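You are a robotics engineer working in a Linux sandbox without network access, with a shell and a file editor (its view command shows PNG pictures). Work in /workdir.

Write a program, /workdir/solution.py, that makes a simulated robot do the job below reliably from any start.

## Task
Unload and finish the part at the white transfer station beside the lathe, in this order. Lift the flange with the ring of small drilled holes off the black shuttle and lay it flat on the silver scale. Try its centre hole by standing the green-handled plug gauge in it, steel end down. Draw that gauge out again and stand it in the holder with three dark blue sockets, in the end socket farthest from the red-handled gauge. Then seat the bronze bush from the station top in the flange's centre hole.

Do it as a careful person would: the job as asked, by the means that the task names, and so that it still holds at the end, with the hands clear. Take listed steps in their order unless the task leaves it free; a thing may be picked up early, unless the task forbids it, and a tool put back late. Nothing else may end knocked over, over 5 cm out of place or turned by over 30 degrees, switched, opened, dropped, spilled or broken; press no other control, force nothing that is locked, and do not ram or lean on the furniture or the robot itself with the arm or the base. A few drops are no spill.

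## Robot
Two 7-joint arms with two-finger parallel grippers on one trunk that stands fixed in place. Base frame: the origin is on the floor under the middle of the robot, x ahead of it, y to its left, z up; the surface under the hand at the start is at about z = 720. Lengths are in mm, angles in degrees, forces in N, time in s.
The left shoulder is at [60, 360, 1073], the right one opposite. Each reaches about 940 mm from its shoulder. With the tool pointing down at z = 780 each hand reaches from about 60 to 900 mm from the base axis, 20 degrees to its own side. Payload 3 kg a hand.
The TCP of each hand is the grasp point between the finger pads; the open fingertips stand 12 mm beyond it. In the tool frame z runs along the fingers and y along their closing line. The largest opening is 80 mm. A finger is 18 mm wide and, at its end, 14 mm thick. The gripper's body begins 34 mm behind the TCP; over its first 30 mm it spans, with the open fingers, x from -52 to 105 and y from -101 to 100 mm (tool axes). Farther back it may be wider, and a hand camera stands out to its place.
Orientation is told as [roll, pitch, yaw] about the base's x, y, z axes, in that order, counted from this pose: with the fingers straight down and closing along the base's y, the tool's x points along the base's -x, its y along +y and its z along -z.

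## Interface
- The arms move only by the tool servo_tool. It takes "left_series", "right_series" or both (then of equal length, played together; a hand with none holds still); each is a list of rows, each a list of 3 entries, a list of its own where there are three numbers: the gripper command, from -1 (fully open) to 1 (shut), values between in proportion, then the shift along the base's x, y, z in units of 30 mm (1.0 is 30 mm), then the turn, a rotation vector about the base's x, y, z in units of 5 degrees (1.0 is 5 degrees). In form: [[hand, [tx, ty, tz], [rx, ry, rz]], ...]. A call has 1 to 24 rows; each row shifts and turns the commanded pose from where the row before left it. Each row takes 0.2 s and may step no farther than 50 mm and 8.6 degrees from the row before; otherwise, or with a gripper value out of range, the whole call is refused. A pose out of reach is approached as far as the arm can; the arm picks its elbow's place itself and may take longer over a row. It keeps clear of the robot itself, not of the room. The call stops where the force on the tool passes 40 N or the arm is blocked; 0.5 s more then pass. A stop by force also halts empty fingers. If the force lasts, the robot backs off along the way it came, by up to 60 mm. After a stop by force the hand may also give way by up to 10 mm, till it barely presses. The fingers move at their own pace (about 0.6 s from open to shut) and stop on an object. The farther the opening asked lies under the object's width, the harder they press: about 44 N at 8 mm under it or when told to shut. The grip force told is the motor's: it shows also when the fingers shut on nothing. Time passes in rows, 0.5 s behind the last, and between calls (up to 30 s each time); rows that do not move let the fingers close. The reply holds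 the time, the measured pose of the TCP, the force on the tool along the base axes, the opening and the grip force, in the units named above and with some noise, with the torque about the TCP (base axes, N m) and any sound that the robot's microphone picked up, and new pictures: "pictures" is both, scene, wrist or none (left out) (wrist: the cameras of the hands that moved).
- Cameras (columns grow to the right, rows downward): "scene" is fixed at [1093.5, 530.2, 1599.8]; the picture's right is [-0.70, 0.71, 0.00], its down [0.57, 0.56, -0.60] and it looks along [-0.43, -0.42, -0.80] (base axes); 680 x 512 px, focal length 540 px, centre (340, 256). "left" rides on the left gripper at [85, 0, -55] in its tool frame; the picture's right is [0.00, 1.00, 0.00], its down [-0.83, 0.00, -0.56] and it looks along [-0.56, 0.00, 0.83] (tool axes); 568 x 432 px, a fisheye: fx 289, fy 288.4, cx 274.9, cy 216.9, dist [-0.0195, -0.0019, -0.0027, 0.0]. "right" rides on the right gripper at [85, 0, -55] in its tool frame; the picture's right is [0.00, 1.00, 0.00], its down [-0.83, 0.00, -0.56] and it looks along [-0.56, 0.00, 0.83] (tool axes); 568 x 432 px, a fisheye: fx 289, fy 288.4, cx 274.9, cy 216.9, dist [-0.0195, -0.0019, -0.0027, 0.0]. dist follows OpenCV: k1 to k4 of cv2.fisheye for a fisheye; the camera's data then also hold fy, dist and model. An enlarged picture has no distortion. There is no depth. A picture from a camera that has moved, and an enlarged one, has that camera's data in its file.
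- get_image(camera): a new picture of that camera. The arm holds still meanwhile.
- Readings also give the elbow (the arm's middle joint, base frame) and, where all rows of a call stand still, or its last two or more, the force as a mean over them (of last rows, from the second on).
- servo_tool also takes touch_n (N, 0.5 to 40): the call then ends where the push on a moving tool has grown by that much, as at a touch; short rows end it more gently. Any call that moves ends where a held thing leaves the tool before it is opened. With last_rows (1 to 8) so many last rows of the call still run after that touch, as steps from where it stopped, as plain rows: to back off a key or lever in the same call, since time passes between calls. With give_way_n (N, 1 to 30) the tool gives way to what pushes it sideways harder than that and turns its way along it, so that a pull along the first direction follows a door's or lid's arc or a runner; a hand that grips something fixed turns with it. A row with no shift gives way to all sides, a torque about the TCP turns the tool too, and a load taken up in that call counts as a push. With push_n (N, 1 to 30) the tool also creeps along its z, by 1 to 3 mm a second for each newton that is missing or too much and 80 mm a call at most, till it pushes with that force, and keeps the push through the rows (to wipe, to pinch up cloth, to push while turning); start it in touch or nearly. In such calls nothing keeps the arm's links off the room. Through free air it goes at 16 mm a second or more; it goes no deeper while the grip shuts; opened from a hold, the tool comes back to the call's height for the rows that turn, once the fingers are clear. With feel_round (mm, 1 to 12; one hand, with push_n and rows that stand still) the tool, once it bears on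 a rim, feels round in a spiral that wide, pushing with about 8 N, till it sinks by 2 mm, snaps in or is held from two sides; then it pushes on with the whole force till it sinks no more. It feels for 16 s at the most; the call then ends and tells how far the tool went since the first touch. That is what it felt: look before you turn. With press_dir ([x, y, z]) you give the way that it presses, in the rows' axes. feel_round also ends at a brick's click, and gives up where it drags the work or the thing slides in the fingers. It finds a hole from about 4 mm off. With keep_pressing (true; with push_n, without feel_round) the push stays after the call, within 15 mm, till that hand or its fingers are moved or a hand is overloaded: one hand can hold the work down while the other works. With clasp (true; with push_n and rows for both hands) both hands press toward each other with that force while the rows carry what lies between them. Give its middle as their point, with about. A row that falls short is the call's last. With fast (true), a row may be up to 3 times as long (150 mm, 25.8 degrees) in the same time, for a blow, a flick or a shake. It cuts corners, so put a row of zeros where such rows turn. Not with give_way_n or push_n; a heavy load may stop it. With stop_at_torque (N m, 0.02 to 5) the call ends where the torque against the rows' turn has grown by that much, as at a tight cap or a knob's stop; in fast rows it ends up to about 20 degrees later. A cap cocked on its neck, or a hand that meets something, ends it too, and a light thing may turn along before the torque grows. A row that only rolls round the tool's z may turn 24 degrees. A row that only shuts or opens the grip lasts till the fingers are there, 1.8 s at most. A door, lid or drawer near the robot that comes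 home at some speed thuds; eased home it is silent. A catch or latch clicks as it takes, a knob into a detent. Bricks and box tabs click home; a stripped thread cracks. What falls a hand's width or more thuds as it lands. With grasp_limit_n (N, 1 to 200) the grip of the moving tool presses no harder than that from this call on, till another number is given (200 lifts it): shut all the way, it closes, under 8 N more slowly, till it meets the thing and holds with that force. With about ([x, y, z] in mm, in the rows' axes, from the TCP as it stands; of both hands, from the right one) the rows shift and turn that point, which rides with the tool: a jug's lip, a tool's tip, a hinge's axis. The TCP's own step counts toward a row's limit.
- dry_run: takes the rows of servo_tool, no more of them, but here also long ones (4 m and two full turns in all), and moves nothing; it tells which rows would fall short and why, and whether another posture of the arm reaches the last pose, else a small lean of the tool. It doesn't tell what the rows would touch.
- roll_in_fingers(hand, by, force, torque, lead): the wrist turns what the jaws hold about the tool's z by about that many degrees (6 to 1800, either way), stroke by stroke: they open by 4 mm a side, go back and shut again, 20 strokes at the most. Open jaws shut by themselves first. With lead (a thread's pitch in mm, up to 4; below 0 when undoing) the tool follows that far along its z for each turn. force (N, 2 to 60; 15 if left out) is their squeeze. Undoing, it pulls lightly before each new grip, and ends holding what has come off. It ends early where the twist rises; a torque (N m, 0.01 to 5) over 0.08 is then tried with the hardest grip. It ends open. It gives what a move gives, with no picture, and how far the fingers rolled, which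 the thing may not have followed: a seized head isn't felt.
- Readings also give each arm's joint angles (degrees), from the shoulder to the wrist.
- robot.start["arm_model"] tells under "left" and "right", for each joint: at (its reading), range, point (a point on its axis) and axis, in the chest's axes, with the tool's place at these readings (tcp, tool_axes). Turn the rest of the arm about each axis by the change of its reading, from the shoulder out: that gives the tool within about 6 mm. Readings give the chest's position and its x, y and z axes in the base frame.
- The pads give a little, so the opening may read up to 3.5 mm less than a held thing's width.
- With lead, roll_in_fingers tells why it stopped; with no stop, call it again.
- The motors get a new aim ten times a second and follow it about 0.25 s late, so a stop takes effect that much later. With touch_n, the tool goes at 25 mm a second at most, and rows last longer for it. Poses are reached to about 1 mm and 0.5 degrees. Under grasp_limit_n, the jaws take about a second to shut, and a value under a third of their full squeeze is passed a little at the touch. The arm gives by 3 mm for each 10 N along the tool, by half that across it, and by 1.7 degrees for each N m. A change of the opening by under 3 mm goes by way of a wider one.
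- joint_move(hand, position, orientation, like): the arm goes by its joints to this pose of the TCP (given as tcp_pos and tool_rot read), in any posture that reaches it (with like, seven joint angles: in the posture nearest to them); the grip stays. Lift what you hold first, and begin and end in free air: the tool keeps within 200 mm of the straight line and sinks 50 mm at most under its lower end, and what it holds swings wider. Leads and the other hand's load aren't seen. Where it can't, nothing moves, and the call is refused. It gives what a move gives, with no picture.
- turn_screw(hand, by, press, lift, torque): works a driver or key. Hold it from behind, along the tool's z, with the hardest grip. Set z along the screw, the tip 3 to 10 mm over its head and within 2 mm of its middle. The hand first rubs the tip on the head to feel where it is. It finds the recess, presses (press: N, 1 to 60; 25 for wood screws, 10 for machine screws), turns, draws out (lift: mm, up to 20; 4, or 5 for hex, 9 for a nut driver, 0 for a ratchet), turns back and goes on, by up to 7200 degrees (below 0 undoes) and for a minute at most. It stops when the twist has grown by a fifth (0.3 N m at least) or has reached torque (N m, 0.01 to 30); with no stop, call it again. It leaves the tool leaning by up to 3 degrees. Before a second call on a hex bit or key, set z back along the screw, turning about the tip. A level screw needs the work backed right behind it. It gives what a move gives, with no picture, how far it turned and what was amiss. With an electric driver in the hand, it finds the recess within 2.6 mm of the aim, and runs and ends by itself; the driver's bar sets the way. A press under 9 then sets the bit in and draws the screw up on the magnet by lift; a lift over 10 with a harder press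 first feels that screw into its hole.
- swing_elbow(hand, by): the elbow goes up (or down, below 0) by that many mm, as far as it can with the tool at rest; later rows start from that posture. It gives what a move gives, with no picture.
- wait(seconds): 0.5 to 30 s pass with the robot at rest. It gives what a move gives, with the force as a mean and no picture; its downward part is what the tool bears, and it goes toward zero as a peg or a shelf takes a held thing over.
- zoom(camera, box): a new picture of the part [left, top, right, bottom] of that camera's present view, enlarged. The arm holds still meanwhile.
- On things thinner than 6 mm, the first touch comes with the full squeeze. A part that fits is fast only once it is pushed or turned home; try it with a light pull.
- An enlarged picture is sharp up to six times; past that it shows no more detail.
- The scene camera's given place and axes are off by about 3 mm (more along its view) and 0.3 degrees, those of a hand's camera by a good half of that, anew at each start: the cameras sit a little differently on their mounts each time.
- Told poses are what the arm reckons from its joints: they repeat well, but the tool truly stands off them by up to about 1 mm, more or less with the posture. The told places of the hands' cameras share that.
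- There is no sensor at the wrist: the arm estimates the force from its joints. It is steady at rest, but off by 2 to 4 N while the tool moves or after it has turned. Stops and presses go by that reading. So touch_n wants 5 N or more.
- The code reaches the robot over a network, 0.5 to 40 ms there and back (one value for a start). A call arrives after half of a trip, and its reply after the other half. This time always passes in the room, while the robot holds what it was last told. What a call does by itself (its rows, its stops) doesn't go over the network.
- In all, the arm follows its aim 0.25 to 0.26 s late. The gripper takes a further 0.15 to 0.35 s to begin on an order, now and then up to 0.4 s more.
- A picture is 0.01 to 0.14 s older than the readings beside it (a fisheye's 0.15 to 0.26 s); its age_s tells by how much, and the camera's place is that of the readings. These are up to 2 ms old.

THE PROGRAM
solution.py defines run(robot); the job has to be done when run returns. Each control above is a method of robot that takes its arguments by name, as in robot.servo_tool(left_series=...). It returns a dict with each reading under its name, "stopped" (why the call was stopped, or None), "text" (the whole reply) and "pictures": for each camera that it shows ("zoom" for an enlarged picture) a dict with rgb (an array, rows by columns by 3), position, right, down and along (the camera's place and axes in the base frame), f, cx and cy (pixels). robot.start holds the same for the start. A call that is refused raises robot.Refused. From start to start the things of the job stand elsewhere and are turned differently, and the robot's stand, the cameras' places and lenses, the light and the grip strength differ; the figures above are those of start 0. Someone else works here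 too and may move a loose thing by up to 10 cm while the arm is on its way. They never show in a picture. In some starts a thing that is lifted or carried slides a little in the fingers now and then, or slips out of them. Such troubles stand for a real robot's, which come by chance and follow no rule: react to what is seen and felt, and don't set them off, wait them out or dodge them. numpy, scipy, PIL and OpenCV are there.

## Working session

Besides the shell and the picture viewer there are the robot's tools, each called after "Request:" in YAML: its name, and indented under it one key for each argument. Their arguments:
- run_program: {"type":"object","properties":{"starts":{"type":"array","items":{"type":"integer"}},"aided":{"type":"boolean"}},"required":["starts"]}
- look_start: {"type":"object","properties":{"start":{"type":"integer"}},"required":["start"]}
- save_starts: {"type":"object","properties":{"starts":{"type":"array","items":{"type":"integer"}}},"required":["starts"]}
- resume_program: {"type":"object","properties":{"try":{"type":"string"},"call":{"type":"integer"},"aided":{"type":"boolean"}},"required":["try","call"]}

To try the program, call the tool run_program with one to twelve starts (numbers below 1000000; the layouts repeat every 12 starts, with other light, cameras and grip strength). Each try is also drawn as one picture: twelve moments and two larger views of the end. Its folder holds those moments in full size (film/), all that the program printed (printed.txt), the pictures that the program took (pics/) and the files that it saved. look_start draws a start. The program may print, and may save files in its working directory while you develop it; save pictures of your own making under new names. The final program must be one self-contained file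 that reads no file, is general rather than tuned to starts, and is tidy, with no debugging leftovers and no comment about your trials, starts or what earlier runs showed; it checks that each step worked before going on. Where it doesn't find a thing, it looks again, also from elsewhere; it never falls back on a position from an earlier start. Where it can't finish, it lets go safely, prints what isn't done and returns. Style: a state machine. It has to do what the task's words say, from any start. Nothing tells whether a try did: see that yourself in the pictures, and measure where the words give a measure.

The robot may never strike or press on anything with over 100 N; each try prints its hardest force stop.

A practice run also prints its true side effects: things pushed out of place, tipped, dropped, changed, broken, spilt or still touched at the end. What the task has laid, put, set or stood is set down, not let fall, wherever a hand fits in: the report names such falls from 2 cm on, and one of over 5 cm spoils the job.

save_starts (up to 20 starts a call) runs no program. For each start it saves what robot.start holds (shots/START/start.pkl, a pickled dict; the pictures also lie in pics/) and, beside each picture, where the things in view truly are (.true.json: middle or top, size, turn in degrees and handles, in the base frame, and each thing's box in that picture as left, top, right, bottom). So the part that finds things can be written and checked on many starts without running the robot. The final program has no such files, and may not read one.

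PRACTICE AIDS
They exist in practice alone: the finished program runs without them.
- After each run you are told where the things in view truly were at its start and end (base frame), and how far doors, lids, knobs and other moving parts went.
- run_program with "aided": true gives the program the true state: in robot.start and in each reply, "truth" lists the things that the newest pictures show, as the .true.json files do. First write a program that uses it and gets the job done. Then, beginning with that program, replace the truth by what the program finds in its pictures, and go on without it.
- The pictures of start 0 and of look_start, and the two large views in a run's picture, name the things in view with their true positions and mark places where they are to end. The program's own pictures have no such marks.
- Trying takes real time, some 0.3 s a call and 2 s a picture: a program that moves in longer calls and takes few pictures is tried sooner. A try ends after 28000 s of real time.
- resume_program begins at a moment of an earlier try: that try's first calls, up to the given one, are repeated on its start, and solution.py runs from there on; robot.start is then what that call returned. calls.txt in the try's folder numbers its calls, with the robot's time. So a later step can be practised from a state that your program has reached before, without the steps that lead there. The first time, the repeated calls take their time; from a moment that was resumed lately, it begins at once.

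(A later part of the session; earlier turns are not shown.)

```bash
cd /workdir/dev; cat src/30_models.py src/40_bench.py
```

```text
# ---------------------------------------------------------------- the station and its things

# A thing's own frame has its origin in the middle of its foot, and z up.  The station's frame
# lies on its top under the middle of the shuttle, with x along the rails, away from the holder.
STATION_TOP, STATION_X, STATION_Y = 720.0, (-542.0, 223.0), (-372.0, 190.0)
SHUTTLE_PIN = 62.0
FLANGE_RADIUS, RECESS_RADIUS, HUB_RADIUS, MOUTH_RADIUS = 90.0, 55.0, 32.0, 15.8
FLANGE_TOP, BORE_MOUTH, HUB_TOP = 32.0, 26.0, 24.0
GAUGE_TOP, HANDLE_TOP, HANDLE_RADIUS = 115.0, 113.0, 9.0
PLUG_TOP, PLUG_LEAD, PLUG_RADIUS = 34.0, 0.5, 14.7
BUSH_TOP, COLLAR_EDGE, COLLAR_SEAT, SLEEVE_LEAD = 28.0, 27.0, 25.0, 0.5
COLLAR_RADIUS, SLEEVE_RADIUS, LINING_RADIUS = 18.0, 14.7, 10.4
GAUGE_LIE, BUSH_LIE = 94.0, 83.0                    # their tilts when they lie on their sides
SCALE_HALF, SCALE_TOP, TARE_KEY = (85.0, 110.0), 18.0, (56.0, -86.0)
SOCKET_PITCH, SOCKET_TOP, SOCKET_FLOOR, SOCKET_OUTER, SOCKET_INNER = 58.0, 33.0, 8.0, 27.5, 16.25

STATION_FLOORS = [box(STATION_X, STATION_Y, (-700, 0)), box((-438, 138), (-90, 150), (0, 7))]
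STATION_SOLIDS = [
    box((-430, 118), (-68, -52), (0, 22)),          # rails
    box((-430, 118), (22, 38), (0, 22)),
    box((-61, 61), (-78, 80), (0, 40)),             # shuttle, its disc and its pin
    drum(42, (0, 44), y=-15),
    drum(14, (0, SHUTTLE_PIN), y=-15),
    box((-410, 88), (80, 128), (0, 62)),            # drive cylinder, carriage, cable chain, hose
    box((-30, 30), (55, 128), (0, 68)),
    box((-260, 90), (148, 182), (0, 22)),
    box((-405, -255), (128, 215), (20, 50), 30),
    box((-336, -298), (-282, -247), (0, 198)),      # post, with its bar and orange plate
    box((-495, -336), (-255, -246), (166, 190)),
    box((-507, -437), (-247, -242), (32, 188)),
    box((128, 170), (-335, -278), (0, 95)),         # valve block on its post, and slanted cylinder
    box((106, 195), (-335, -230), (95, 222)),
    box((135, 185), (-230, -150), (70, 185)),
    box((135, 185), (-150, -72), (50, 125)),
    box((135, 185), (-112, -72), (0, 50)),
]
FLANGE_RIM = drum(FLANGE_RADIUS, (HUB_TOP, FLANGE_TOP))
KEEP_OUT = [
    box((-545, -485), (105, 200), (0, 30)),         # the corner where a loose socket is kept
    box((-1900, -1190), (-540, -20), (-720, 1500)),  # the cabinet behind the robot
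]

# A shape gives its outline for an eye, the solids that hide parts of that outline, the colour
# channels that show it best, and how far (mm) a true edge may lie off the outline.
Shape = namedtuple("Shape", "outline core channels slack")

GREY = np.array([[0.33], [0.33], [0.33]])
GREEN = np.array([[-0.9, 0.2], [1.2, 0.2], [-0.3, 0.2]])
RED = np.array([[0.9, 0.2], [-0.45, 0.2], [-0.45, 0.2]])
BRONZE = np.array([[0.6, 0.15], [0.4, 0.15], [-1.0, 0.15]])
BLUE = np.array([[-0.7, 0.33], [0.0, 0.33], [1.2, 0.33]])


def rectangle(xs, ys, z, shade=0, count=20):
    return polygon([(xs[i], ys[j], z) for i, j in ((0, 0), (1, 0), (1, 1), (0, 1))], shade, count)


def near_arc(radius, z, eye):
    outline = ring(radius, z)
    return outline[facing(outline, eye)]


def station_outline(eye):
    return np.vstack([
        rectangle(STATION_X, STATION_Y, 0),
        edge((-438, 150, 6), (-438, -90, 6), -1, 24), edge((-438, -90, 6), (-90, -90, 6), -1, 30),
        *(edge((-425, y, 24), (-110, y, 24), shade, 14)
          for y, shade in ((-68, 1), (-52, -1), (22, 1), (38, -1))),
        *(edge((x, -244, 40), (x, -244, 180), 0, 12) for x in (-508, -436))])


def flange_outline(eye):
    return np.vstack([ring(FLANGE_RADIUS, FLANGE_TOP - 0.5), near_arc(FLANGE_RADIUS, HUB_TOP, eye),
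                      ring(RECESS_RADIUS, FLANGE_TOP, -1, 72), ring(MOUTH_RADIUS, BORE_MOUTH, 0, 24)])


def gauge_outline(eye):
    corners = HANDLE_RADIUS * heading(60.0 * np.arange(6))
    lit = facing(polygon(corners, count=1), eye)
    lines = [edge(corners[k] + UP * PLUG_TOP, corners[k] + UP * HANDLE_TOP, -1 if lit[k] else 1, 20)
             for k in range(6) if lit[k] != lit[k - 1]]
    cap = polygon(corners + UP * HANDLE_TOP, count=5)
    return np.vstack([*lines, cap[facing(cap, eye) != (eye[2] > GAUGE_TOP)],
                      ring(PLUG_RADIUS, PLUG_TOP, 0, 36), near_arc(PLUG_RADIUS, PLUG_LEAD, eye),
                      flanks(PLUG_RADIUS, (PLUG_LEAD, PLUG_TOP), eye, 5)])


def bush_outline(eye):
    if eye[2] > BUSH_TOP / 2:
        rings = [ring(COLLAR_RADIUS, COLLAR_EDGE), ring(LINING_RADIUS, BUSH_TOP, 0, 36),
                 near_arc(SLEEVE_RADIUS, SLEEVE_LEAD, eye)]
    else:
        rings = [ring(COLLAR_RADIUS, COLLAR_SEAT), ring(LINING_RADIUS, 0.0, 0, 36),
                 ring(SLEEVE_RADIUS, SLEEVE_LEAD)]
    return np.vstack([*rings, flanks(SLEEVE_RADIUS, (SLEEVE_LEAD, COLLAR_SEAT), eye)])


def scale_outline(eye):
    sides = rectangle(*np.outer(SCALE_HALF, (-1, 1)), SCALE_TOP, count=24)
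    return np.vstack([sides[np.any(np.abs(sides[:, :2]) < np.subtract(SCALE_HALF, 14.0), axis=1)],
                      rectangle((-30, 30), (-97, -73), SCALE_TOP, count=6), ring(9, SCALE_TOP, -1, 28, *TARE_KEY)])


def holder_outline(eye):
    return np.vstack([ring(radius, SOCKET_TOP, shade, 32, x) for x in SOCKET_PITCH * np.arange(-1, 2)
                      for radius, shade in ((SOCKET_OUTER, 0), (SOCKET_INNER, -1))])


def finger_outline(eye):
    return np.vstack([line for side in (-1, 1) for line in (
        edge((9, side * 48.8, -5), (9, side * 48.8, 9), -side, 14),
        edge((-8, side * 47.3, -6.2), (8, side * 47.3, -6.2), -side, 10),
        edge((9, side * 44, 9.8), (9, side * 52, 9.8), 0, 8))])


STATION = Shape(station_outline, [], GREY, 2.5)
OPEN_FINGERS = Shape(finger_outline, [], GREY, 0.3)

# A model has a shape, the solids that it fills and a hull of points on which it can come to rest;
# maybe also a paint that shows at its spots.
Model = namedtuple("Model", "shape solids hull paint spots", defaults=(None, None))


def hoops(*sections):
    return np.vstack([ring(radius, z, count=12)[:, :3] for radius, z in sections])


def gauge_model(channels, paint):
    core = [drum(7.2, (PLUG_TOP, HANDLE_TOP - 1)), drum(PLUG_RADIUS - 1, (2, PLUG_TOP - 1))]
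    solids = [drum(HANDLE_RADIUS, (0, GAUGE_TOP)), drum(PLUG_RADIUS, (0, PLUG_TOP))]
    hull = hoops((PLUG_RADIUS, 0), (PLUG_RADIUS, PLUG_TOP), *((8, z) for z in (55, 70, 85, 100, 113)))
    spots = edge(UP * 45, UP * 105)[:, :3]
    return Model(Shape(gauge_outline, core, channels, 0.7), solids, hull, paint, spots)


FLANGE, SCALE, HOLDER, RED_GAUGE, GAUGE, BUSH = "flange", "scale", "holder", "red gauge", "green gauge", "bush"
MODELS = {
    FLANGE: Model(Shape(flange_outline, [], GREY, 0.8),
                  [drum(FLANGE_RADIUS, (HUB_TOP - 2, BORE_MOUTH)), drum(HUB_RADIUS, (0, HUB_TOP))],
                  hoops((HUB_RADIUS, 0), (FLANGE_RADIUS, HUB_TOP), (FLANGE_RADIUS, FLANGE_TOP))),
    SCALE: Model(Shape(scale_outline, [], np.c_[GREY, GREEN[:, 0]], 1.8),
                 [box(*np.outer(SCALE_HALF, (-1, 1)), (0, SCALE_TOP), 15)],
                 lattice(np.linspace(-70, 70, 6), np.linspace(-95, 95, 8))),
    RED_GAUGE: gauge_model(RED, Paint(0, 13, 0.35)),
    GAUGE: gauge_model(GREEN, Paint(138, 28, 0.3)),
    HOLDER: Model(Shape(holder_outline, [], BLUE, 0.8),
                  [box((-86, 86), (-28, 28), (0, SOCKET_TOP), 28), box((-90, 90), (-35, 35), (0, SOCKET_FLOOR))],
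                  lattice(np.linspace(-80, 80, 8), (-25, 0, 25)), Paint(220, 30, 0.12),
                  np.vstack([ring(22, SOCKET_TOP, 0, 12, x) for x in SOCKET_PITCH * np.arange(-1, 2)])[:, :3]),
    BUSH: Model(Shape(bush_outline, [drum(17.3, (25.5, 26.5)), drum(14.0, (1.5, 27))], BRONZE, 0.5),
                [drum(COLLAR_RADIUS, (0, BUSH_TOP))],
                hoops((SLEEVE_RADIUS, 0), (COLLAR_RADIUS, COLLAR_SEAT), (COLLAR_RADIUS, BUSH_TOP)),
                Paint(36, 12, 0.25), hoops((13, 3), (13, 15), (14, COLLAR_EDGE))),
}


# ---------------------------------------------------------------- finding things

# Freedoms: how far a thing may be off its place, along and about its own axes.
STANDING, LYING, LOOSE = (8, 8, 0, 0, 0, 8), (0, 8, 8, 20, 0, 0), (8, 8, 8, 8, 8, 8)
SETTLED, PINCHED = (3, 3, 0, 0, 0, 8), (3, 2, 3, 1, 4, 8)
KEEP_SCORE, FIND_SCORE, SURE_SCORE, CLOSE_SCORE = 0.42, 0.58, 0.72, 0.86


def outline_points(name, place):
    return carry_points(place, MODELS[name].shape.outline(np.array([1e3, 0, 1e3]))[:, :3])


def bounds(name, place):
    """The middle and radius of a sphere round a thing's outline."""
    points = outline_points(name, place)
    middle = (points.min(axis=0) + points.max(axis=0)) / 2
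    return middle, np.linalg.norm(points - middle, axis=1).max()


def middle_of(name, place):
    return bounds(name, place)[0]


def tipped(point, height, yaw, tilt):
    """The frame of a tilted thing, given the point of its axis at that height over its foot."""
    return frame(point) @ spin(yaw) @ frame(np.zeros(3), turn([0, tilt, 0])) @ frame(-UP * height)


def leaning(places):
    """Each level place of the flange, and the same with its rim dipped to four sides."""
    return [place @ turned_about(UP * FLANGE_TOP, turn(lean))
            for place in places for lean in [np.zeros(3), *(13 * heading(np.arange(0, 360, 90)))]]


def is_level(place):
    return abs(wrap(slant(axis_of(place)), 180)) < 0.01


def freedom_of(name, place):
    """How a thing at rest may be off its place without leaving the surface under it."""
    if name == BUSH and abs(slant(axis_of(place)) - BUSH_LIE) < 3:
        return LYING
    return STANDING if is_level(place) else LOOSE


def sockets(holder):
    return holder @ frame([[x, 0, SOCKET_FLOOR] for x in SOCKET_PITCH * np.arange(-1, 2)])


class Bench:
    """What is known of the station and of the things on it.

    A missing thing has to be seen again before it is used.  Till then its last place, if it
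    has one, is still kept clear of.  The grain tells how finely a place was seen.
    """

    def __init__(self):
        self.station = None
        self.places = {}
        self.grains = {}
        self.last_seen = {}
        self.missing = set(MODELS)

    def fixed(self, solids):
        return [] if self.station is None else placed(solids, self.station)

    def things(self, *without):
        return [solid for name, place in self.places.items() if name not in without
                for solid in placed(MODELS[name].solids, place)]

    def solids(self, *without):
        return self.fixed(STATION_SOLIDS) + self.things(*without)

    def obstacles(self, *without):
        rims = [FLANGE_RIM.within(self.places[FLANGE])] if FLANGE in self.places.keys() - without else []
        return self.fixed(STATION_FLOORS + KEEP_OUT) + self.solids(*without) + rims

    def note(self, name, place, grain=np.inf):
        """Take note of a place.  A flange that is nearly flat on the scale is flat on it."""
        gap = origin_of(place)[2] - STATION_TOP - SCALE_TOP
        if name == FLANGE and slant(axis_of(place)) < 4 and abs(gap) < 4:
            place = frame(origin_of(place) + BORE_MOUTH * (axis_of(place) - UP) - gap * UP)
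        self.places[name], self.grains[name] = place, grain
        self.last_seen[name] = middle_of(name, place)
        self.missing.discard(name)

    def forget(self, name, point):
        self.places.pop(name, None)
        self.last_seen[name] = point
        self.missing.add(name)

    def over_station(self, point):
        x, y, _ = (point - origin_of(self.station)) @ self.station[:3, :3]
        return STATION_X[0] - 15 < x < STATION_X[1] + 15 and STATION_Y[0] - 15 < y < STATION_Y[1] + 25

    def find_station(self, views):
        """Look for the flange, and round it for the station's edges."""
        shape = MODELS[FLANGE].shape
        level = frame(UP * (STATION_TOP + SHUTTLE_PIN))
        for view in views:
            for guess in leaning(sweep(view, shape, level, (0, 1150), (-1100, 1100), [0], 6.0, 5)):
                flange = fit_shape([view], shape, guess, (12, 12, 0, 12, 12, 0), 18)
                if flange.score < FIND_SCORE:
                    continue
                plane = frame([*origin_of(flange.frame)[:2], STATION_TOP])
                for place in sweep(view, STATION, plane, (-40, 40), (-40, 40), np.arange(0, 360, 1.5), 5.0, 2):
                    fit = fit_shape(views, STATION, place, STANDING, 14)
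                    if fit.score > KEEP_SCORE:
                        self.station = fit.frame
                        self.note(FLANGE, flange.frame)
                        return True
        return False

    def fit_station(self, views, freedom):
        views = [view.toward(origin_of(self.station), 2000, self.things()) for view in views]
        return fit_shape(views, STATION, self.station, freedom, 12)

    def measure(self, views, name, guess, reach, freedom=None):
        """Fit a thing near a guess; the score counts its paint too."""
        model = MODELS[name]
        middle, radius = bounds(name, guess)
        views = [view.toward(middle, radius, self.solids(name)) for view in views]
        place, score = fit_shape(views, model.shape, guess, freedom or freedom_of(name, guess), reach)
        if model.paint is None:
            return Fit(place, score)
        view = views[0]
        spots = carry_points(place, model.spots)
        columns, rows = np.rint(view.pixels(spots[view.sees(spots)])).astype(int).T
        share = model.paint.shows(view.hsv[rows, columns]).sum() / max(len(rows), 1)
        if view.grain(middle) > 0.75:
            # A coarse view does not tell how far off a small thing is.
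            found = middle_of(name, place)
            place = frame(view.at_height(view.pixels(found), middle[2]) - found) @ place
        return Fit(place, score * min(1.0, share / 0.8))

    def exposure(self, view, name, place):
        """The share of a thing that the view would show."""
        view = view.toward(*bounds(name, place), self.solids(name))
        return view.sees(outline_points(name, place)).mean()

    def landings(self, view, name, place):
        """A place on the station top, and those along its line of sight that rest on other things."""
        hull = carry_points(place, MODELS[name].hull)
        sight = view.eye - hull.mean(axis=0)
        shifts = np.outer(np.arange(3.0, 70.0, 2.0), sight / max(sight[2], 1.0))
        gaps = [solid.distance(hull + shifts[:, None]).min(axis=1)
                for solid in self.fixed(STATION_FLOORS) + self.solids(name)]
        free = np.min(gaps, axis=0) > -1.0
        return [place, *(frame(shifts[1:][free[1:] & ~free[:-1]]) @ place)]

    def patches(self, view, name, height):
        """Patches of a thing's paint over the station, as points at that height above it."""
        patches = [view.at_height(blob, STATION_TOP + height) for blob in blobs(view, MODELS[name].paint)]
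        return [points for points in patches if self.over_station(points.mean(axis=0))]

    def scale_guesses(self, view, anywhere):
        """Near where it was, the scale may be half hidden; so more places are tried there."""
        guesses = list(itertools.islice((place for place in anywhere if self.plausible(view, SCALE, place)), 4))
        if SCALE in self.places:
            for yaws in np.arange(-14, 166, 4).reshape(5, -1):
                guesses += sweep(view, MODELS[SCALE].shape, self.places[SCALE], (-120, 120), (-120, 120), yaws, 3.5, 2)
        return [place @ spin(flip) for place in guesses for flip in (0, 180)]

    def upright_guesses(self, view, name):
        def swept(height, yaws, cell, count):
            plane = self.station @ frame(UP * height)
            return sweep(view, MODELS[name].shape, plane, STATION_X, STATION_Y, yaws, cell, count)

        if name == FLANGE:
            return [place for height in (SHUTTLE_PIN, SCALE_TOP, 0) for place in swept(height, [0], 6.0, 2)]
        if name == SCALE:
            return self.scale_guesses(view, swept(0, np.arange(0, 360, 4), 3.5, 30))
        if name == HOLDER:
            return swept(0, np.arange(0, 180, 6), 3.0, 5)
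        guesses = list(sockets(self.places[HOLDER])) if HOLDER in self.places else []
        guesses += [self.places[FLANGE]] if FLANGE in self.places else []
        if name == BUSH:
            return guesses + swept(0, [0], 2.0, 3)
        foot = SOCKET_FLOOR if name == RED_GAUGE else 0.0
        for height, sense in ((GAUGE_TOP, 1), (PLUG_TOP, -1)):
            for blob in blobs(view, MODELS[name].paint)[:8]:
                points = view.at_height(blob, STATION_TOP + foot + height)
                away = sense * apart(points, view.eye)
                end = points[away > away.max() - 2 * HANDLE_RADIUS].mean(axis=0)
                guesses.append(frame(end - UP * height))
        return guesses

    def fallen_guesses(self, view, name, upright):
        if name == FLANGE:
            return [place for place in leaning(upright[:4]) if not is_level(place)]
        guesses = [place for place in upright if name == GAUGE and origin_of(place)[2] < STATION_TOP + 1]
        patches = [points for points in self.patches(view, name, PLUG_RADIUS)
                   if 12 < np.ptp(points, axis=0).max() < (135 if name == GAUGE else 70)]
        for points in patches[:3]:
            middle = points.mean(axis=0)
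            if name == GAUGE:
                yaw = bearing(np.linalg.eigh(np.cov(points.T))[1][:, -1])
                guesses += [tipped(middle - UP * 3.5, (PLUG_TOP + GAUGE_TOP) / 2, yaw + flip, GAUGE_LIE)
                            for flip in (0, 180)]
            else:
                guesses += [tipped(middle + UP * 1.5, BUSH_TOP / 2, yaw, BUSH_LIE) for yaw in range(0, 360, 30)]
                guesses += [tipped(middle, BUSH_TOP / 2, 0, tilt) for tilt in (0, 180)]
        return [place for guess in guesses if self.over_station(origin_of(guess))
                for place in self.landings(view, name, guess)]

    def plausible(self, view, name, place):
        """Whether a thing could be there: over the station, inside no part of it, and in sight."""
        hull = carry_points(place, MODELS[name].hull)
        gaps = np.min([solid.distance(hull + 8 * UP) for solid in self.fixed(STATION_SOLIDS)], axis=0)
        return (self.over_station(hull.mean(axis=0)) and np.mean(gaps < -2) < 0.06
                and self.exposure(view, name, place) > (0.25 if name == SCALE else 0.45))

    def best_of(self, view, name, guesses):
        fits = [self.measure([view], name, guess, 18 if name == FLANGE else 7)
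                for guess in guesses if self.plausible(view, name, guess)]
        fits = [self.measure([view], name, fit.frame, 4) for fit in fits if fit.score > FIND_SCORE / 2]
        return best_fit(fit for fit in fits if fit.score > FIND_SCORE and self.plausible(view, name, fit.frame))

    def discover(self, view, name):
        """Look for a thing anywhere on the station, first as it should stand, then as it may have fallen."""
        upright = self.upright_guesses(view, name)
        fit = self.best_of(view, name, upright)
        if name in (FLANGE, GAUGE, BUSH) and fit.score < CLOSE_SCORE:
            fit = unless_outdone(fit, self.best_of(view, name, self.fallen_guesses(view, name, upright)), 0.1)
        return fit

    def track(self, views, name, place, reach=8, freedom=None):
        """Fit a thing where it should be; a hexagonal handle is tried at several turns."""
        turns = (0, 20, -20) if name == GAUGE else (0,)
        fit = best_fit(self.measure(views, name, place @ spin(angle), reach, freedom) for angle in turns)
        return best_fit([fit, *(self.measure(views, name, guess, 2, freedom) for guess in (fit.frame, place))])

    def examine(self, view, name, place):
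        """Fit a thing in a close view; where that goes poorly, let it be tilted, nearer or farther."""
        fit = self.track([view], name, place, 5)
        if fit.score > CLOSE_SCORE or name not in (FLANGE, GAUGE, BUSH):
            return fit
        sight = unit(middle_of(name, fit.frame) - view.eye)
        loose = best_fit(self.track([view], name, frame(sight * shift) @ fit.frame, 5, LOOSE)
                         for shift in ((0,) if name == FLANGE else (0, -10, 10, -22, 22)))
        return unless_outdone(fit, loose, 0.2 if name == FLANGE else 0.1)

    def has_moved(self, view, name, place):
        """Whether a view that shows a thing at this place contradicts its known place."""
        known = self.places[name]
        middles = np.array([middle_of(name, known), middle_of(name, place)])
        return (np.linalg.norm(np.diff(view.pixels(middles), axis=0)) > 4 + 3 / view.grain(middles[0])
                or (axis_of(known) @ axis_of(place) < 0.9 and view.grain(middles[0]) < 1.3))

    def review(self, view, names):
        """Bring the things' places up to date with a view."""
        for name in names:
            lost = name in self.missing
            fit = NO_FIT
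            if name in self.places and self.exposure(view, name, self.places[name]) > (0.4 if lost else 0.6):
                fit = self.track([view], name, self.places[name])
            elif not lost:
                continue
            if fit.score < SURE_SCORE:
                fit = unless_outdone(fit, self.discover(view, name), 0.05 if lost else 0.15)
            grain = view.grain(origin_of(fit.frame))
            if fit.score > (FIND_SCORE if lost else KEEP_SCORE):
                if lost or grain < self.grains[name] or self.has_moved(view, name, fit.frame):
                    self.note(name, fit.frame, grain)
            elif grain < 1.5:
                self.missing.add(name)
```

```bash
cd /workdir/dev; cat src/50_planning.py src/60_robot.py; cat debug.py drop.py build.sh show.sh off.py
```

```text
# ---------------------------------------------------------------- the arms' build, and planning

UPPER_ARM, FOREARM, FOREARM_DROOP, WRIST_OFFSET, WRIST_LENGTH = 326.6, 392.8, 12.1, 88.0, 207.0
FULL_OPENING, FINGERTIP = 80.0, 12.0
LEAST_ROOM, ROUTE_ROOM, AMPLE_ROOM = 6.0, 18.0, 60.0

# The gripper body and its corners, the box and camera on it, and the last link;
# then that link's beak and cable, which are mirrored on the right arm.
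HAND_BALLS = np.vstack([
    balls(22, [0], np.linspace(-82, 82, 9), [-54, -80]), balls(10, [-9, 9], [-93, 93], [-42]),
    balls(18, [-36], [-8, 8], [-48, -68]), balls(24, [90], [-4, 4], [-59]),
    balls(13, [65], [0], [-80]), balls(13, [47], [0], [-92]),
    balls(36, [0], [0], [-92]), balls(50, [0], [0], [-135, -170, -207, -240])])
LEFT_WRIST_BALLS = np.vstack([balls(34, [-12, 12], [60], [-128]), balls(16, [0], [-88, -62], [-112])])
# The forearm, from the wrist to the elbow: how far inward, how far back, and the radius.
FOREARM_BALLS = np.array([[-5, 0, 56], [35, 0, 60], [72, 0, 64], [65, 70, 58], [45, 140, 58],
                          [10, 210, 60], [0, 300, 70], [0, FOREARM, 100]])
NO_LOAD = np.zeros((0, 4))

Posture = namedtuple("Posture", "wrist elbow hinge slack")


def finger_balls(opening):
    sides = np.array([-1, 1])
    return np.vstack([balls(8, [-3, 3], sides * (opening / 2 + 7), [4, -4]),
                      balls(12, [0], sides * (opening / 2 + 16), [-15, -27])])


def hand_solids(opening):
    """What hides a hand camera's view: the gripper's body and its fingers."""
    return [box((-28, 28), (-105, 105), (-100, -34))] + [
        box((-10, 10), side * (opening / 2 + np.array(ys)), zs)
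        for side in (-1, 1) for ys, zs in (((0.5, 16), (-8, FINGERTIP)), ((7, 30), (-35, -6)))]


class Build:
    """An arm's geometry, with the elbow over the line from the shoulder to the wrist."""

    def __init__(self, shoulder, side):
        self.shoulder, self.side = shoulder, side
        self.column = drum(95, (0, shoulder[2] + 70), *shoulder[:2])
        self.balls = np.vstack([HAND_BALLS, LEFT_WRIST_BALLS * [1, side, 1, 1]])

    def easy_yaw(self, points):
        """The yaw that has the last joint in the middle of its range."""
        return bearing(points[..., :3] - self.shoulder) - 45.0 * self.side

    def poses(self, tools):
        """Poses for tool frames, each yaw counted the way round that the last joint can take."""
        poses = pose_of(tools)
        easy = self.easy_yaw(poses)
        poses[..., 5] = easy + wrap(poses[..., 5] - easy)
        return poses

    def posture(self, poses):
        """Where the joints are, and how far (mm or degrees) the arm is from a limit."""
        tools = frame_of(poses)
        axis = axis_of(tools)
        root = origin_of(tools) - WRIST_LENGTH * axis
        forearm = unit((root - self.shoulder) * [1, 1, 0]) - 0.5 * UP
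        for _ in range(4):
            outward = unit(forearm - dot(forearm, axis)[..., None] * axis)
            wrist = root - WRIST_OFFSET * outward
            span = np.linalg.norm(wrist - self.shoulder, axis=-1, keepdims=True)
            ahead = (wrist - self.shoulder) / span
            above = unit(UP - ahead[..., 2:] * ahead)
            rise = np.arccos(np.clip((FOREARM ** 2 + span ** 2 - UPPER_ARM ** 2) / (2 * FOREARM * span), -1, 1))
            droop = rise + np.radians(FOREARM_DROOP)
            forearm = ahead * np.cos(droop) - above * np.sin(droop)
        elbow = wrist - FOREARM * (ahead * np.cos(rise) - above * np.sin(rise))
        hinge = np.cross(outward, axis)
        bend = np.degrees(np.arccos(dot(forearm, axis).clip(-1, 1)))
        back = -tools[..., :3, 0]
        twist = np.degrees(np.arctan2(dot(back, hinge), dot(back, outward))) + 45.0 * self.side
        roughly = poses[..., 5] - self.easy_yaw(poses)
        twist = roughly + wrap(twist - roughly)
        slack = np.min([UPPER_ARM + FOREARM - span[..., 0], apart(wrist, self.shoulder) - 190.0,
                        bend - 10.0, 2 * (158.0 - np.abs(twist))], axis=0)
        return Posture(wrist, elbow, -self.side * hinge, slack)

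    def solids(self, pose):
        """The arm in rough, as it stands in the way of the other arm or of the scene camera."""
        wrist, elbow, hinge, _ = self.posture(pose)
        hand = [box((-32, 32), (-105, 105), (-125, -34)), box((-52, 112), (-20, 20), (-100, -36)),
                box((-10, 10), (-68, 68), (-34, FINGERTIP)), drum(70, (-280, -100))]
        return placed(hand, frame_of(pose)) + [
            rod(wrist - 15 * hinge, wrist + 80 * hinge, 60), rod(wrist + 30 * hinge, elbow, 80),
            rod(elbow, self.shoulder, 100), self.column]


class Planner:
    """Measures the room that an arm, with what it holds, has among solids, and finds it ways.

    A planner for taking or setting down lets the fingers and the load come right down on things.
    """

    def __init__(self, build, solids, opening, load=NO_LOAD, down=False):
        self.build = build
        self.solids = [*solids, build.column]
        self.balls = np.vstack([build.balls, finger_balls(opening), load])
        self.radii = np.r_[self.balls[:, 3], FOREARM_BALLS[:, 2]]
        self.close = np.zeros(len(self.radii))
        self.close[len(build.balls):len(self.balls)] = down

    def room(self, poses):
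        wrist, elbow, hinge, slack = self.build.posture(poses)
        room = np.minimum(slack, AMPLE_ROOM)
        live = np.flatnonzero(room > -AMPLE_ROOM / 4)
        back = unit(elbow - wrist)
        links = [wrist + aside * hinge + behind * back for aside, behind, _ in FOREARM_BALLS]
        centres = np.concatenate([carry_points(frame_of(poses)[live], self.balls[:, :3]),
                                  np.stack(links, axis=1)[live]], axis=1)
        centres[..., 2] += (LEAST_ROOM + 4) * self.close
        lows, highs = (centres - self.radii[:, None]).min(axis=1), (centres + self.radii[:, None]).max(axis=1)
        for solid in self.solids:
            middle, extent = origin_of(solid.frame), np.abs(solid.frame[:3, :3]) @ solid.half
            gap = np.maximum(lows - middle - extent, middle - extent - highs).max(axis=1)
            near = gap < room[live].clip(0)
            gaps = solid.distance(centres[near]) - self.radii
            gaps += 5 * self.close * (gaps - LEAST_ROOM).clip(0)
            room[live[near]] = np.minimum(room[live[near]], gaps.min(axis=1))
        return room

    @staticmethod
    def length(a, b):
        return np.linalg.norm((b - a) * [1, 1, 1, 3, 3, 1.8], axis=-1)

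    def line(self, a, b):
        return np.linspace(a, b, 2 + int(self.length(a, b) / 8))

    def paced(self, a, b):
        """A pose for each row from a to b: close together at the ends and where room is tight."""
        poses = self.line(a, b)
        from_ends = np.minimum(self.length(a, poses), self.length(b, poses))
        pace = np.clip(np.minimum(0.5 * self.room(poses), 8 + 0.5 * from_ends), 9, 30)
        rows = np.maximum(self.length(poses[0], poses[1]) / pace[1:], np.abs(poses[1] - poses[0])[3:].sum() / 7.5)
        clock = np.r_[0, np.cumsum(rows + 1e-6)]
        shares = np.interp(np.linspace(0, clock[-1], int(clock[-1]) + 2), clock, np.linspace(0, 1, len(poses)))
        return a + np.r_[shares[1:], 1][:, None] * (b - a)

    def route(self, start, goal):
        """Corners of a free way: straight, else over the top, else round by random trees."""
        ends = self.room(np.array([start, goal]))

        def free(*corners):
            poses = np.vstack([self.line(a, b) for a, b in zip(corners, corners[1:])])
            wanted = np.minimum(ends[0] - 2 + 0.08 * self.length(start, poses),
                                ends[1] - 2 + 0.08 * self.length(goal, poses))
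            return np.all(self.room(poses) >= wanted.clip(max=ROUTE_ROOM))

        if free(start, goal):
            return [start, goal]
        for level in max(start[2], goal[2]) + np.arange(0, 260, 20):
            over_start, over_goal = raised(start, level - start[2]), raised(goal, level - goal[2])
            for bends in ([], [np.r_[over_goal[:3], start[3:]]], [np.r_[over_start[:3], goal[3:]]]):
                corners = [start, over_start, *bends, over_goal, goal]
                if free(*corners):
                    return self.shortened(corners, free)
        corners = self.explore(start, goal, free)
        return corners and self.shortened(corners, free)

    def explore(self, start, goal, free):
        random = np.random.default_rng(0)
        trees = [[[start]], [[goal]]]
        for attempt in range(1200):
            aim = start + random.uniform(0, 1, 6) * (goal - start)
            aim = raised(aim, 60) + random.normal(0, [90, 90, 70, 6, 10, 30])
            reached = []
            for tree in trees if attempt % 2 else trees[::-1]:
                branch = tree[np.argmin(self.length(np.array([way[-1] for way in tree]), aim))]
                for pose in np.linspace(branch[-1], aim, 2 + int(self.length(branch[-1], aim) / 40))[1:]:
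                    if not free(branch[-1], pose):
                        break
                    branch = branch + [pose]
                    tree.append(branch)
                aim = branch[-1]
                reached.append(branch)
            if np.allclose(reached[0][-1], reached[1][-1]):
                corners = reached[0] + reached[1][::-1]
                return corners if attempt % 2 else corners[::-1]
        return None

    @staticmethod
    def shortened(corners, free):
        kept = [0]
        while kept[-1] < len(corners) - 1:
            here = kept[-1]
            kept.append(next(k for k in range(len(corners) - 1, here, -1)
                             if k == here + 1 or free(corners[here], corners[k])))
        return [corners[k] for k in kept]


# ---------------------------------------------------------------- arms and cameras

FULL_GRIP, LIGHT_GRIP = 200.0, 6.0


class Setback(Exception):
    """Something did not go as it should; the job may try again."""


class Dropped(Setback):
    """The thing is no longer in the fingers."""


class Arm(Build):
    """Moves one arm and keeps its latest readings."""

    def __init__(self, robot, name):
        start = robot.start
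        shoulder = np.array(start["arm_model"][name]["point"][1]) @ np.array(start["chest axes"])
        super().__init__(start["chest position"] + shoulder, 1 if name == "left" else -1)
        self.robot, self.name = robot, name
        self.opening = FULL_OPENING
        self.read(start)
        self.aim = self.pose

    def read(self, reply):
        self.tool = frame_of([*reply[f"{self.name}_tcp_pos"], *reply[f"{self.name}_tool_rot"]])
        self.pose = self.poses(self.tool)
        self.width = reply[f"{self.name}_width"]

    def play(self, poses, **options):
        """Pass through the poses, one in each row.  Tell why the arm stopped early, if it did."""
        for first in range(0, len(poses), 24):
            part = np.array([self.aim, *poses[first:first + 24]])
            axes = Rotation.from_euler("xyz", part[:, 3:], degrees=True)
            turns = (axes[1:] * axes[:-1].inv()).as_rotvec(degrees=True)
            rows = [[1 - 2 * self.opening / FULL_OPENING, (step / 30).tolist(), (twist / 5).tolist()]
                    for step, twist in zip(np.diff(part[:, :3], axis=0), turns)]
            reply = self.robot.servo_tool(**{f"{self.name}_series": rows}, **options)
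            self.read(reply)
            self.aim = part[-1]
            lag = np.abs(self.pose - self.aim)
            if reply["stopped"] or lag[:3].max() > 15 or lag[3:].max() > 6:
                self.aim = self.pose
                return reply["stopped"] or "it fell short"
        return None

    def slide(self, goal, pace=8.0, **options):
        """Go straight to a pose, by that many mm in each row, and come to rest."""
        change = np.abs(goal - self.aim)
        rows = int(max(np.linalg.norm(change[:3]) / pace, change[3:].sum() / 3)) + 1
        return self.play([*np.linspace(self.aim, goal, rows + 1)[1:], goal], **options)

    def settle(self, goal):
        """Go to a pose nearby, and take out what error the arm leaves."""
        for _ in range(3):
            stop = self.slide(goal)
            error = np.abs(self.pose - goal)
            if stop or (error[:3].max() < 0.6 and error[3:5].max() < 0.4):
                return stop
            self.aim = goal + 0.8 * (self.pose - goal)
        self.aim = goal
        return None

    def feel(self, goal, within, forces=(10.0, 13.0)):
        """Creep down to a pose until something is touched; tell whether that is near enough to it.

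        The force is only an estimate, so a touch that comes too early is tried again.
        """
        for force in forces:
            self.slide(goal, pace=2.5, touch_n=force)
            near = np.linalg.norm(self.pose[:3] - goal[:3]) < within
            if self.pose[2] > self.aim[2] + 1.5:
                self.slide(raised(self.aim, self.pose[2] - self.aim[2]))
            if near:
                return True
        return False

    def set_fingers(self, opening, force=FULL_GRIP):
        self.opening = opening
        self.play([self.aim] * 4, grasp_limit_n=force)


class Camera:
    """Takes views, corrected for the camera's tint and for how it sits on its mount."""

    def __init__(self, robot, name, arm=None):
        self.robot, self.name, self.arm = robot, name, arm
        self.first = robot.start["pictures"][name]
        self.cast = colour_cast(self.first)
        self.offset = np.zeros(3)
        if arm:
            view = self.view(self.first)
            guesses = [arm.tool @ frame([0.83 * k, y, -0.56 * k]) for k in (-3, 0, 3) for y in (-1.5, 1.5)]
            self.correct(arm.tool, best_fit(fit_shape([view], OPEN_FINGERS, guess, (3, 3, 3, 0, 0, 0), 4)
                                            for guess in guesses))

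    def mount_axes(self):
        return self.arm.tool[:3, :3] if self.arm else np.eye(3)

    def correct(self, known, fit):
        """Shift the camera so that a thing of known place is seen there."""
        if fit.score > FIND_SCORE:
            self.offset += (origin_of(known) - origin_of(fit.frame)) @ self.mount_axes()

    def view(self, picture, blockers=()):
        return View(picture, picture["position"] + self.mount_axes() @ self.offset, self.cast, blockers)

    def take(self, blockers):
        return self.view(self.robot.get_image(camera=self.name)["pictures"][self.name], blockers)

    def enlarge(self, view, points):
        """An enlarged view of those of the points that the view has in its frame."""
        pixels = view.pixels(points[view.frames(points)])
        if not len(pixels):
            return view
        corners = np.clip([pixels.min(axis=0) - 20, pixels.max(axis=0) + 20], 0, view.size)
        reply = self.robot.zoom(camera=self.name, box=[int(k) for k in corners.ravel()])
        return self.view(reply["pictures"]["zoom"], view.blockers)




# ================= development wrapper
import pickle, time, functools, traceback, builtins, base64, zlib, re
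np.set_printoptions(precision=1,suppress=True,linewidth=200,legacy='1.25')
NAMES={FLANGE:'drilled flange',SCALE:'parts scale',HOLDER:'gauge holder',RED_GAUGE:'red plug gauge',GAUGE:'green plug gauge',BUSH:'bronze bush'}
HALF={FLANGE:16,SCALE:9,HOLDER:16.5,RED_GAUGE:57.5,GAUGE:57.5,BUSH:14}
DBG=[]; RESUME=None; EXPERIMENT=None
def dbg(*a): DBG.append(' '.join(str(x) for x in a))
def print(*a): dbg(*a)
def say(*a): dbg(*a); builtins.print(*a)
class Spy:
    def __init__(s,r,start=None):
        s.r=r; s.start=start or r.start; s.Refused=r.Refused; s.T={}; s.n=0; s.clock=0; s.fresh=set(); s.eat(r.start)
    def eat(s,rep):
        if rep.get('truth'): s.fresh=set()
        for t in rep.get('truth') or []:
            o=s.T.get(t['name']); s.fresh.add(t['name']); t['held']=t['name']==NAMES.get(JOB and JOB.held)
            if o and 'centre' in t and np.abs(np.subtract(t['centre'],o['centre'])).max()>2.5 and not t['held'] and 'tare' not in t['name']:
                dbg('      TRUTH','put' if o.get('held') else 'moved',t['name'],o['centre'],'->',t['centre'],'tilt',t.get('tilt'))
            s.T[t['name']]=t
    def __getattr__(s,k):
        f=getattr(s.r,k)
        def g(**kw):
            rep=f(**kw); s.n+=1; s.eat(rep); s.clock=rep.get('clock',s.clock); s.last=rep
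            LOG.append(('call',s.n,k,kw,{a:b for a,b in rep.items() if a not in('pictures','truth')}))
            for p in (rep.get('pictures') or {}).values(): p['call']=s.n
            if k=='servo_tool':
                h='left' if 'left_series' in kw else 'right'; o=' '.join('%s=%s'%(a,b) for a,b in kw.items() if 'series' not in a and a!='press_dir' and b!=200)
                snd=[l for l in rep['text'].split('\n') if 'sound' in l or 'heard' in l or 'first touch' in l or 'leant' in l]
                if rep['stopped'] or o or snd: dbg('      #%d'%s.n,h,o,np.array(rep[h+'_tcp_pos']+rep[h+'_tool_rot']),'F',np.array(rep[h+'_contact_force']),'w',rep[h+'_width'],(rep['stopped'] or '')[:130],snd or '')
            return rep
        return g
JOB=None; LOG=[]
def versus(name,place):
    t=JOB.robot.T.get(NAMES[name]); c=carry_points(place,UP[None]*HALF[name])[0]
    return '%s %s tilt %.1f'%(name,c,slant(axis_of(place)))+(' err %s true tilt %s%s'%(c-t['centre'],t['tilt'],'' if NAMES[name] in JOB.robot.fresh else ' (old)') if t else '')
def wrapm(cls,name,after=None,before=None):
    f=getattr(cls,name,None)
    if not f: return
    @functools.wraps(f)
    def g(self,*a,**k):
        b=before(self,*a,**k) if before else None
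        t=time.process_time(); r=f(self,*a,**k)
        if after: after(self,r,b,time.process_time()-t,*a,**k)
        return r
    setattr(cls,name,g)
def freeze(x,j):
    if isinstance(x,Arm): return ('@arm',j.arms.index(x))
    if isinstance(x,tuple) and hasattr(x,'_fields'): return ('@nt',type(x).__name__,{k:freeze(v,j) for k,v in x._asdict().items()})
    if isinstance(x,Counter): return ('@counter',[(freeze(k,j),v) for k,v in x.items()])
    if isinstance(x,list): return [freeze(v,j) for v in x]
    if isinstance(x,dict): return {k:freeze(v,j) for k,v in x.items()}
    return None if isinstance(x,View) or callable(x) else copy.deepcopy(x)
def thaw(x,j):
    if isinstance(x,tuple) and x and isinstance(x[0],str):
        if x[0]=='@arm': return j.arms[x[1]]
        if x[0]=='@nt':
            if x[1]=='Step': return next(s for s in STEPS if (s.thing,s.support)==(x[2]['thing'],x[2]['support']))
            c=globals()[x[1]]; return c(*[thaw(x[2].get(k),j) for k in c._fields])
        if x[0]=='@counter': return Counter({thaw(k,j):v for k,v in x[1]})
    if isinstance(x,list): return [thaw(v,j) for v in x]
    if isinstance(x,dict): return {k:thaw(v,j) for k,v in x.items()}
    return x
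def parts(j): return [j,j.bench,*j.arms,j.scene,*j.eyes.values()]
def snapshot(j):
    return [{k:freeze(v,j) for k,v in o.__dict__.items() if k not in('robot','arms','eyes','scene','bench','first','balls','column')} for o in parts(j)]
def restore(robot,snap):
    c=Camera.__init__
    def init(s,robot,name,arm=None): s.robot=robot
    Camera.__init__=init; j=Job(robot); Camera.__init__=c
    for o,d in zip(parts(j),snap): o.__dict__.update({k:thaw(v,j) for k,v in d.items()})
    return j
def state_hook(nm):
    def b(self):
        dbg('== #%d t=%.0f cpu=%.0f %s [%s -> %s] %s at %s'%(self.robot.n,self.robot.clock,time.process_time(),nm,self.step.thing,self.step.support,self.arm.name,self.arm.pose),'w',self.arm.width)
        LOG.append(('state',self.robot.n,nm,snapshot(self),dict(self.robot.T)))
    return b
for nm in 'survey locate approach grip lift carry align lower enter swing_up check_scale release press_home verify recover finish give_up nudge'.split(): wrapm(Job,nm,before=state_hook(nm))
def _rev(self,r,b,t,view,names):
    ch=[n for n in self.places if n not in b[0] or self.places[n] is not b[0][n]]
    for n in ch:
        t_=JOB.robot.T.get(NAMES[n]); e=np.linalg.norm(carry_points(self.places[n],UP[None]*HALF[n])[0]-t_['centre']) if t_ else 0
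        if n not in b[0] or n in b[1] or np.linalg.norm(origin_of(self.places[n])-origin_of(b[0][n]))>5 or e>5: dbg('    review #%s: %s g%.1f'%(view.call,versus(n,self.places[n]),self.grains[n]))
    if self.missing-b[1]: dbg('    review #%s: now missing'%view.call,self.missing-b[1])
    if t>6: dbg('    review took %.1f'%t)
wrapm(Bench,'review',_rev,lambda self,*a:(dict(self.places),set(self.missing)))
TR=[]
wrapm(Bench,'track',lambda self,r,b,t,*a,**k:TR.append(round(float(r.score),2)))
wrapm(Job,'check_scale',lambda *a:dbg('    scale ok',TR),lambda *a:TR.clear())
wrapm(Cell,'inspect',lambda self,r,b,t,n,*a:dbg('    inspect #%d'%self.robot.n,versus(n,r),TR[:6]),lambda *a:TR.clear())
wrapm(Cell,'measure_hold',lambda self,r,b,t,*a:dbg('    hold #%d'%self.robot.n,pose_of(self.hold),versus(self.held,self.held_place()),TR[:6]),lambda *a:TR.clear())
wrapm(Options,'best_way',lambda self,r,b,t,p:dbg('    way',*((r.arm.name,'hold',pose_of(r.hold)[[1,2,4]],'pick',np.rint(r.pick).astype(int).tolist(),'put',np.rint(r.put).astype(int).tolist(),r.support,r.side) if r.cost<1e9 else ()),'cost %.0f of %d (%.1fs)'%(r.cost,len(p),t)))
wrapm(Planner,'route',lambda self,r,b,t,*a:dbg('    route',self.build.name,r and ' '.join(str(np.rint(c).astype(int).tolist()) for c in r[1:]),'room %.0f'%min(self.room(self.line(a,b)).min() for a,b in zip(r,r[1:])) if r else '','(%.1fs)'%t))
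def _view(self,r,b,t,picture,blockers=()):
    r.call=picture.get('call',0)
    if JOB: LOG.append(('view',r.call,self.name,{**{k:v for k,v in picture.items() if k!='rgb'},'png':cv2.imencode('.png',picture['rgb'])[1]},snapshot(JOB),{k:JOB.robot.T[k] for k in JOB.robot.fresh}))
wrapm(Camera,'view',_view)
def run(robot):
    global JOB
    try:
        if RESUME:
            st,n,nm,snap,T=pickle.loads(zlib.decompress(base64.b64decode(RESUME)))
            spy=Spy(robot,st); spy.n=n; spy.T=T; JOB=restore(spy,snap); JOB.survey=getattr(JOB,nm)
        else: JOB=Job(Spy(robot))
        if EXPERIMENT: EXPERIMENT(JOB)
        else: JOB.run()
    except Exception: say(traceback.format_exc())
    finally:
        pickle.dump(({k:v for k,v in JOB.robot.start.items() if k!='pictures'},LOG),open('log.pkl','wb'))
        open('dbg.txt','w').write('\n'.join(DBG)+'\n')
        builtins.print('cpu %.0f'%time.process_time(),dict(Counter(re.sub('^[^:]*: ','',l)[:60] for l in DBG if l.startswith('Setback'))),[l[:40] for l in DBG if l.startswith(('Not done','The '))],'LEANT'*any('leant' in l for l in DBG))

# ---- practice only: let go of things on the way
DROPS={GAUGE:2,BUSH:1}
_travel=Cell.travel; _play=Arm.play; _armed=[False]; _rng=[None]
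def travel(self,arm,goal,short=0.0):
    if _rng[0] is None: _rng[0]=np.random.default_rng(int(time.time()))
    _armed[0]=bool(self.held and arm is self.arm and DROPS.get(self.held,0)>0 and not (self.step is TRY_BORE and DROPS[GAUGE]<2))
    try: return _travel(self,arm,goal,short)
    finally: _armed[0]=False
def play(self,poses,**o):
    if _armed[0] and len(poses)>4 and _rng[0].uniform()<0.7:
        _armed[0]=False; DROPS[JOB.held]-=1; k=int(_rng[0].integers(1,len(poses)-2))
        stop=_play(self,poses[:k])
        if stop: return stop
        dbg('      INJECT drop of',JOB.held,'foot at',origin_of(JOB.held_place()))
        self.opening=min(80,self.width+6); _play(self,list(poses[k:k+2])+[poses[k+1]]*3); self.set_fingers(0.0)
        return 'the held thing left the tool'
    return _play(self,poses,**o)
Cell.travel=travel; Arm.play=play
#!/bin/bash
# build.sh [final]
cd /workdir/dev
if [ "$1" = final ]; then cat src/*.py > ../solution.py; else cat src/*.py debug.py "$@" > ../solution.py; fi
python3 -m py_compile ../solution.py; d=hist/$(date +%d%H%M%S); mkdir -p $d; cp src/*.py debug.py $d; wc -l ../solution.py
#!/bin/bash
# show.sh run from to
f=$(ls /workdir/runs/$1/dbg.txt /workdir/runs/$1/printed.txt 2>/dev/null | head -1)
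sed -e 's/np.float64(\([0-9.]*\))/\1/g; s/stopped in row \([0-9]*\) ([a-z]* hand): /STOP /; s/the force on the tool changed by as much as was asked.*/touch/; s/; the commanded pos[e ]*//; s/Setback while going to [^:]*:/SETBACK/; s/  */ /g; s/green gauge/G/g; s/\[ /[/g; s/true tilt/tt/; s/the [a-z]* tool went since the first touch/went/' $f | grep -v "^ route" | awk -v a=${2:-0} -v b=${3:-9999} '{ if (match($0,/#[0-9]+/)) {n=substr($0,RSTART+1,RLENGTH-1)+0; if(n>0)c=n}; if (c>=a && c<=b) print }' | cut -c1-${W:-190}
"""offline access to logs: job(run,call) rebuilds the Job at a state; view(run,call)"""
from lib import *
import lib, builtins
exec(open('/workdir/dev/debug.py').read().split('def state_hook')[0].replace('def print(*a): dbg(*a)',''),lib.__dict__)
from lib import *
_c={}
def log(run):
    if run not in _c: _c.clear(); _c[run]=pickle.load(open(f'/workdir/runs/{run}/log.pkl','rb'))
    return _c[run]
class R:
    Refused=KeyError
    def __init__(s,st): s.start=st
def job(run,call):
    st,L=log(run); e=[e for e in L if e[0]=='state' and e[1]>=call][0]
    j=restore(R(st),e[3]); j.T=e[4]; return j
def getview(run,call):
    st,L=log(run); e=[e for e in L if e[0]=='view' and e[1]>=call][0]
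    j=restore(R(st),e[4]); j.T=e[5]; p=dict(e[3]); p['rgb']=cv2.imdecode(p['png'],1)
    cam=j.scene if e[2]=='scene' else j.eyes[j.arms[e[2]=='right']]
    cam.take=lambda b:cam.view(p,b); v=j.take(cam); v.cam=e[2]; v.call=e[1]
    return j,v
def views(run): return [(e[1],e[2][0]+('z' if 'zoom' in [c[2] for c in log(run)[1] if c[0]=='call' and c[1]==e[1]] else '')) for e in log(run)[1] if e[0]=='view']
def sheet(ims,cols,out='/workdir/dev/a.png',w=520):
    h=int(w*0.76); S=np.zeros((h*((len(ims)+cols-1)//cols),w*cols,3),np.uint8)
    for k,(t,im) in enumerate(ims):
        s=min(w/im.shape[1],h/im.shape[0]); im=cv2.resize(im,(int(im.shape[1]*s),int(im.shape[0]*s)),interpolation=cv2.INTER_AREA); cv2.putText(im,str(t),(4,14),0,0.5,(0,255,255),1)
        S[k//cols*h:,k%cols*w:][:im.shape[0],:im.shape[1]]=im
    cv2.imwrite(out,S)
if __name__=='__main__':
    ims=[]
    for a in sys.argv[1:]:
        if '_' in a: run=a; continue
        j,v=getview(run,int(a)); ims.append((f'{run} {v.call}',draw(v,[],1,False)))
    if ims: sheet(ims,min(3,len(ims)) if len(ims)!=4 else 2)
    else: print(' '.join('%d%s'%x for x in views(run)))
```

```bash
cd /workdir/dev; for r in 017_start37 017_start42; do echo "#### $r"; grep -n "INJECT\|Setback\|Done" ../runs/$r/dbg.txt | cut -c1-140 | head -14; done; bash show.sh 017_start37 | grep -A28 "INJECT drop of bush" | cut -c1-170
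```

```text
#### 017_start37
60:Setback while going to lay the flange on the scale: the scale is not where it was seen.
80:Done: lay the flange on the scale.
96:      INJECT drop of green gauge foot at [603.1 -11.4 812.3]
97:Setback while going to stand the green gauge in the flange's centre hole: the green gauge is not in the fingers.
134:Setback while going to stand the green gauge in the flange's centre hole: the green gauge does not go down.
157:Done: stand the green gauge in the flange's centre hole.
171:      INJECT drop of green gauge foot at [666.8 -69.4 804.9]
172:Setback while going to stand the green gauge in the holder: the green gauge is not in the fingers.
204:Done: stand the green gauge in the holder.
228:Setback while going to seat the bush in the flange: the bush has slid, or its resting place has moved.
237:      INJECT drop of bush foot at [ 778.  -128.5  811.4]
238:Setback while going to seat the bush in the flange: the bush is not in the fingers.
251:Setback while going to seat the bush in the flange: no hand can take the bush there.
265:Setback while going to seat the bush in the flange: no hand can take the bush there.
#### 017_start42
38:Done: lay the flange on the scale.
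53:      INJECT drop of green gauge foot at [665.6 105.  795. ]
54:Setback while going to stand the green gauge in the flange's centre hole: the green gauge is not in the fingers.
111:Done: stand the green gauge in the flange's centre hole.
125:      INJECT drop of green gauge foot at [740.7 106.3 802.7]
126:Setback while going to stand the green gauge in the holder: the green gauge is not in the fingers.
156:Done: stand the green gauge in the holder.
189:Setback while going to seat the bush in the flange: the bush is not in the fingers.
204:Setback while going to seat the bush in the flange: no hand can take the bush there.
209:Setback while going to seat the bush in the flange: no hand can take the bush there.
214:Setback while going to seat the bush in the flange: no hand can take the bush there.
219:Setback while going to seat the bush in the flange: no hand can take the bush there.
224:Setback while going to seat the bush in the flange: no hand can take the bush there.
229:Setback while going to seat the bush in the flange: no hand can take the bush there.
 INJECT drop of bush foot at [778. -128.5 811.4]
SETBACK the bush is not in the fingers.
== #258 t=410 cpu=76 recover [bush -> flange] right at [779.7 -129.4 824.7 0.2 -12.1 119.8] w 0.0
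== #259 t=412 cpu=76 locate [bush -> flange] right at [779.7 -129.3 824.7 0.2 -12.1 119.8] w 52.1
 review #268: bush [380.2 -8.6 736.4] tilt 83.9 err [-400.8 117.4 -37.6] tt 40 g1.0
 way cost inf of 0 (0.0s)
 way cost inf of 0 (0.0s)
 way cost inf of 0 (0.0s)
 way cost inf of 0 (0.0s)
SETBACK no hand can take the bush there.
== #273 t=450 cpu=85 recover [bush -> flange] right at [380.3 -8.7 975. -0. -0.1 74.6] w 52.1
== #274 t=452 cpu=85 locate [bush -> flange] right at [380.4 -8.7 974.9 -0. -0.1 74.6] w 52.1
 review #275: flange [777.2 -132.1 754. ] tilt 0.0 err [-2.8 -2.1 0. ] tt 0 g1.9
 review #283: bush [379.9 -9.4 736.4] tilt 84.0 err [-401.1 116.6 -37.6] tt 40 g1.0
 way cost inf of 0 (0.0s)
 way cost inf of 0 (0.0s)
 way cost inf of 0 (0.0s)
 way cost inf of 0 (0.0s)
SETBACK no hand can take the bush there.
== #288 t=492 cpu=96 recover [bush -> flange] right at [380.2 -9.2 974.5 -0.1 0. -45. ] w 52.1
== #289 t=494 cpu=96 locate [bush -> flange] right at [380.2 -9.3 974.5 -0.1 0. -45. ] w 52.1
 review #290: flange [777.2 -132.1 754. ] tilt 0.0 err [-2.8 -2.1 0. ] tt 0 g1.9
 review #301: bush [339.8 -7.9 736.4] tilt 83.9 err [-441.2 118.1 -37.6] tt 40 g1.3
 way cost inf of 0 (0.0s)
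 way cost inf of 0 (0.0s)
 way cost inf of 0 (0.0s)
 way cost inf of 0 (0.0s)
SETBACK no hand can take the bush there.
== #305 t=538 cpu=110 recover [bush -> flange] right at [338.8 -7.6 973.9 0.1 -0.2 74.9] w 52.1
```

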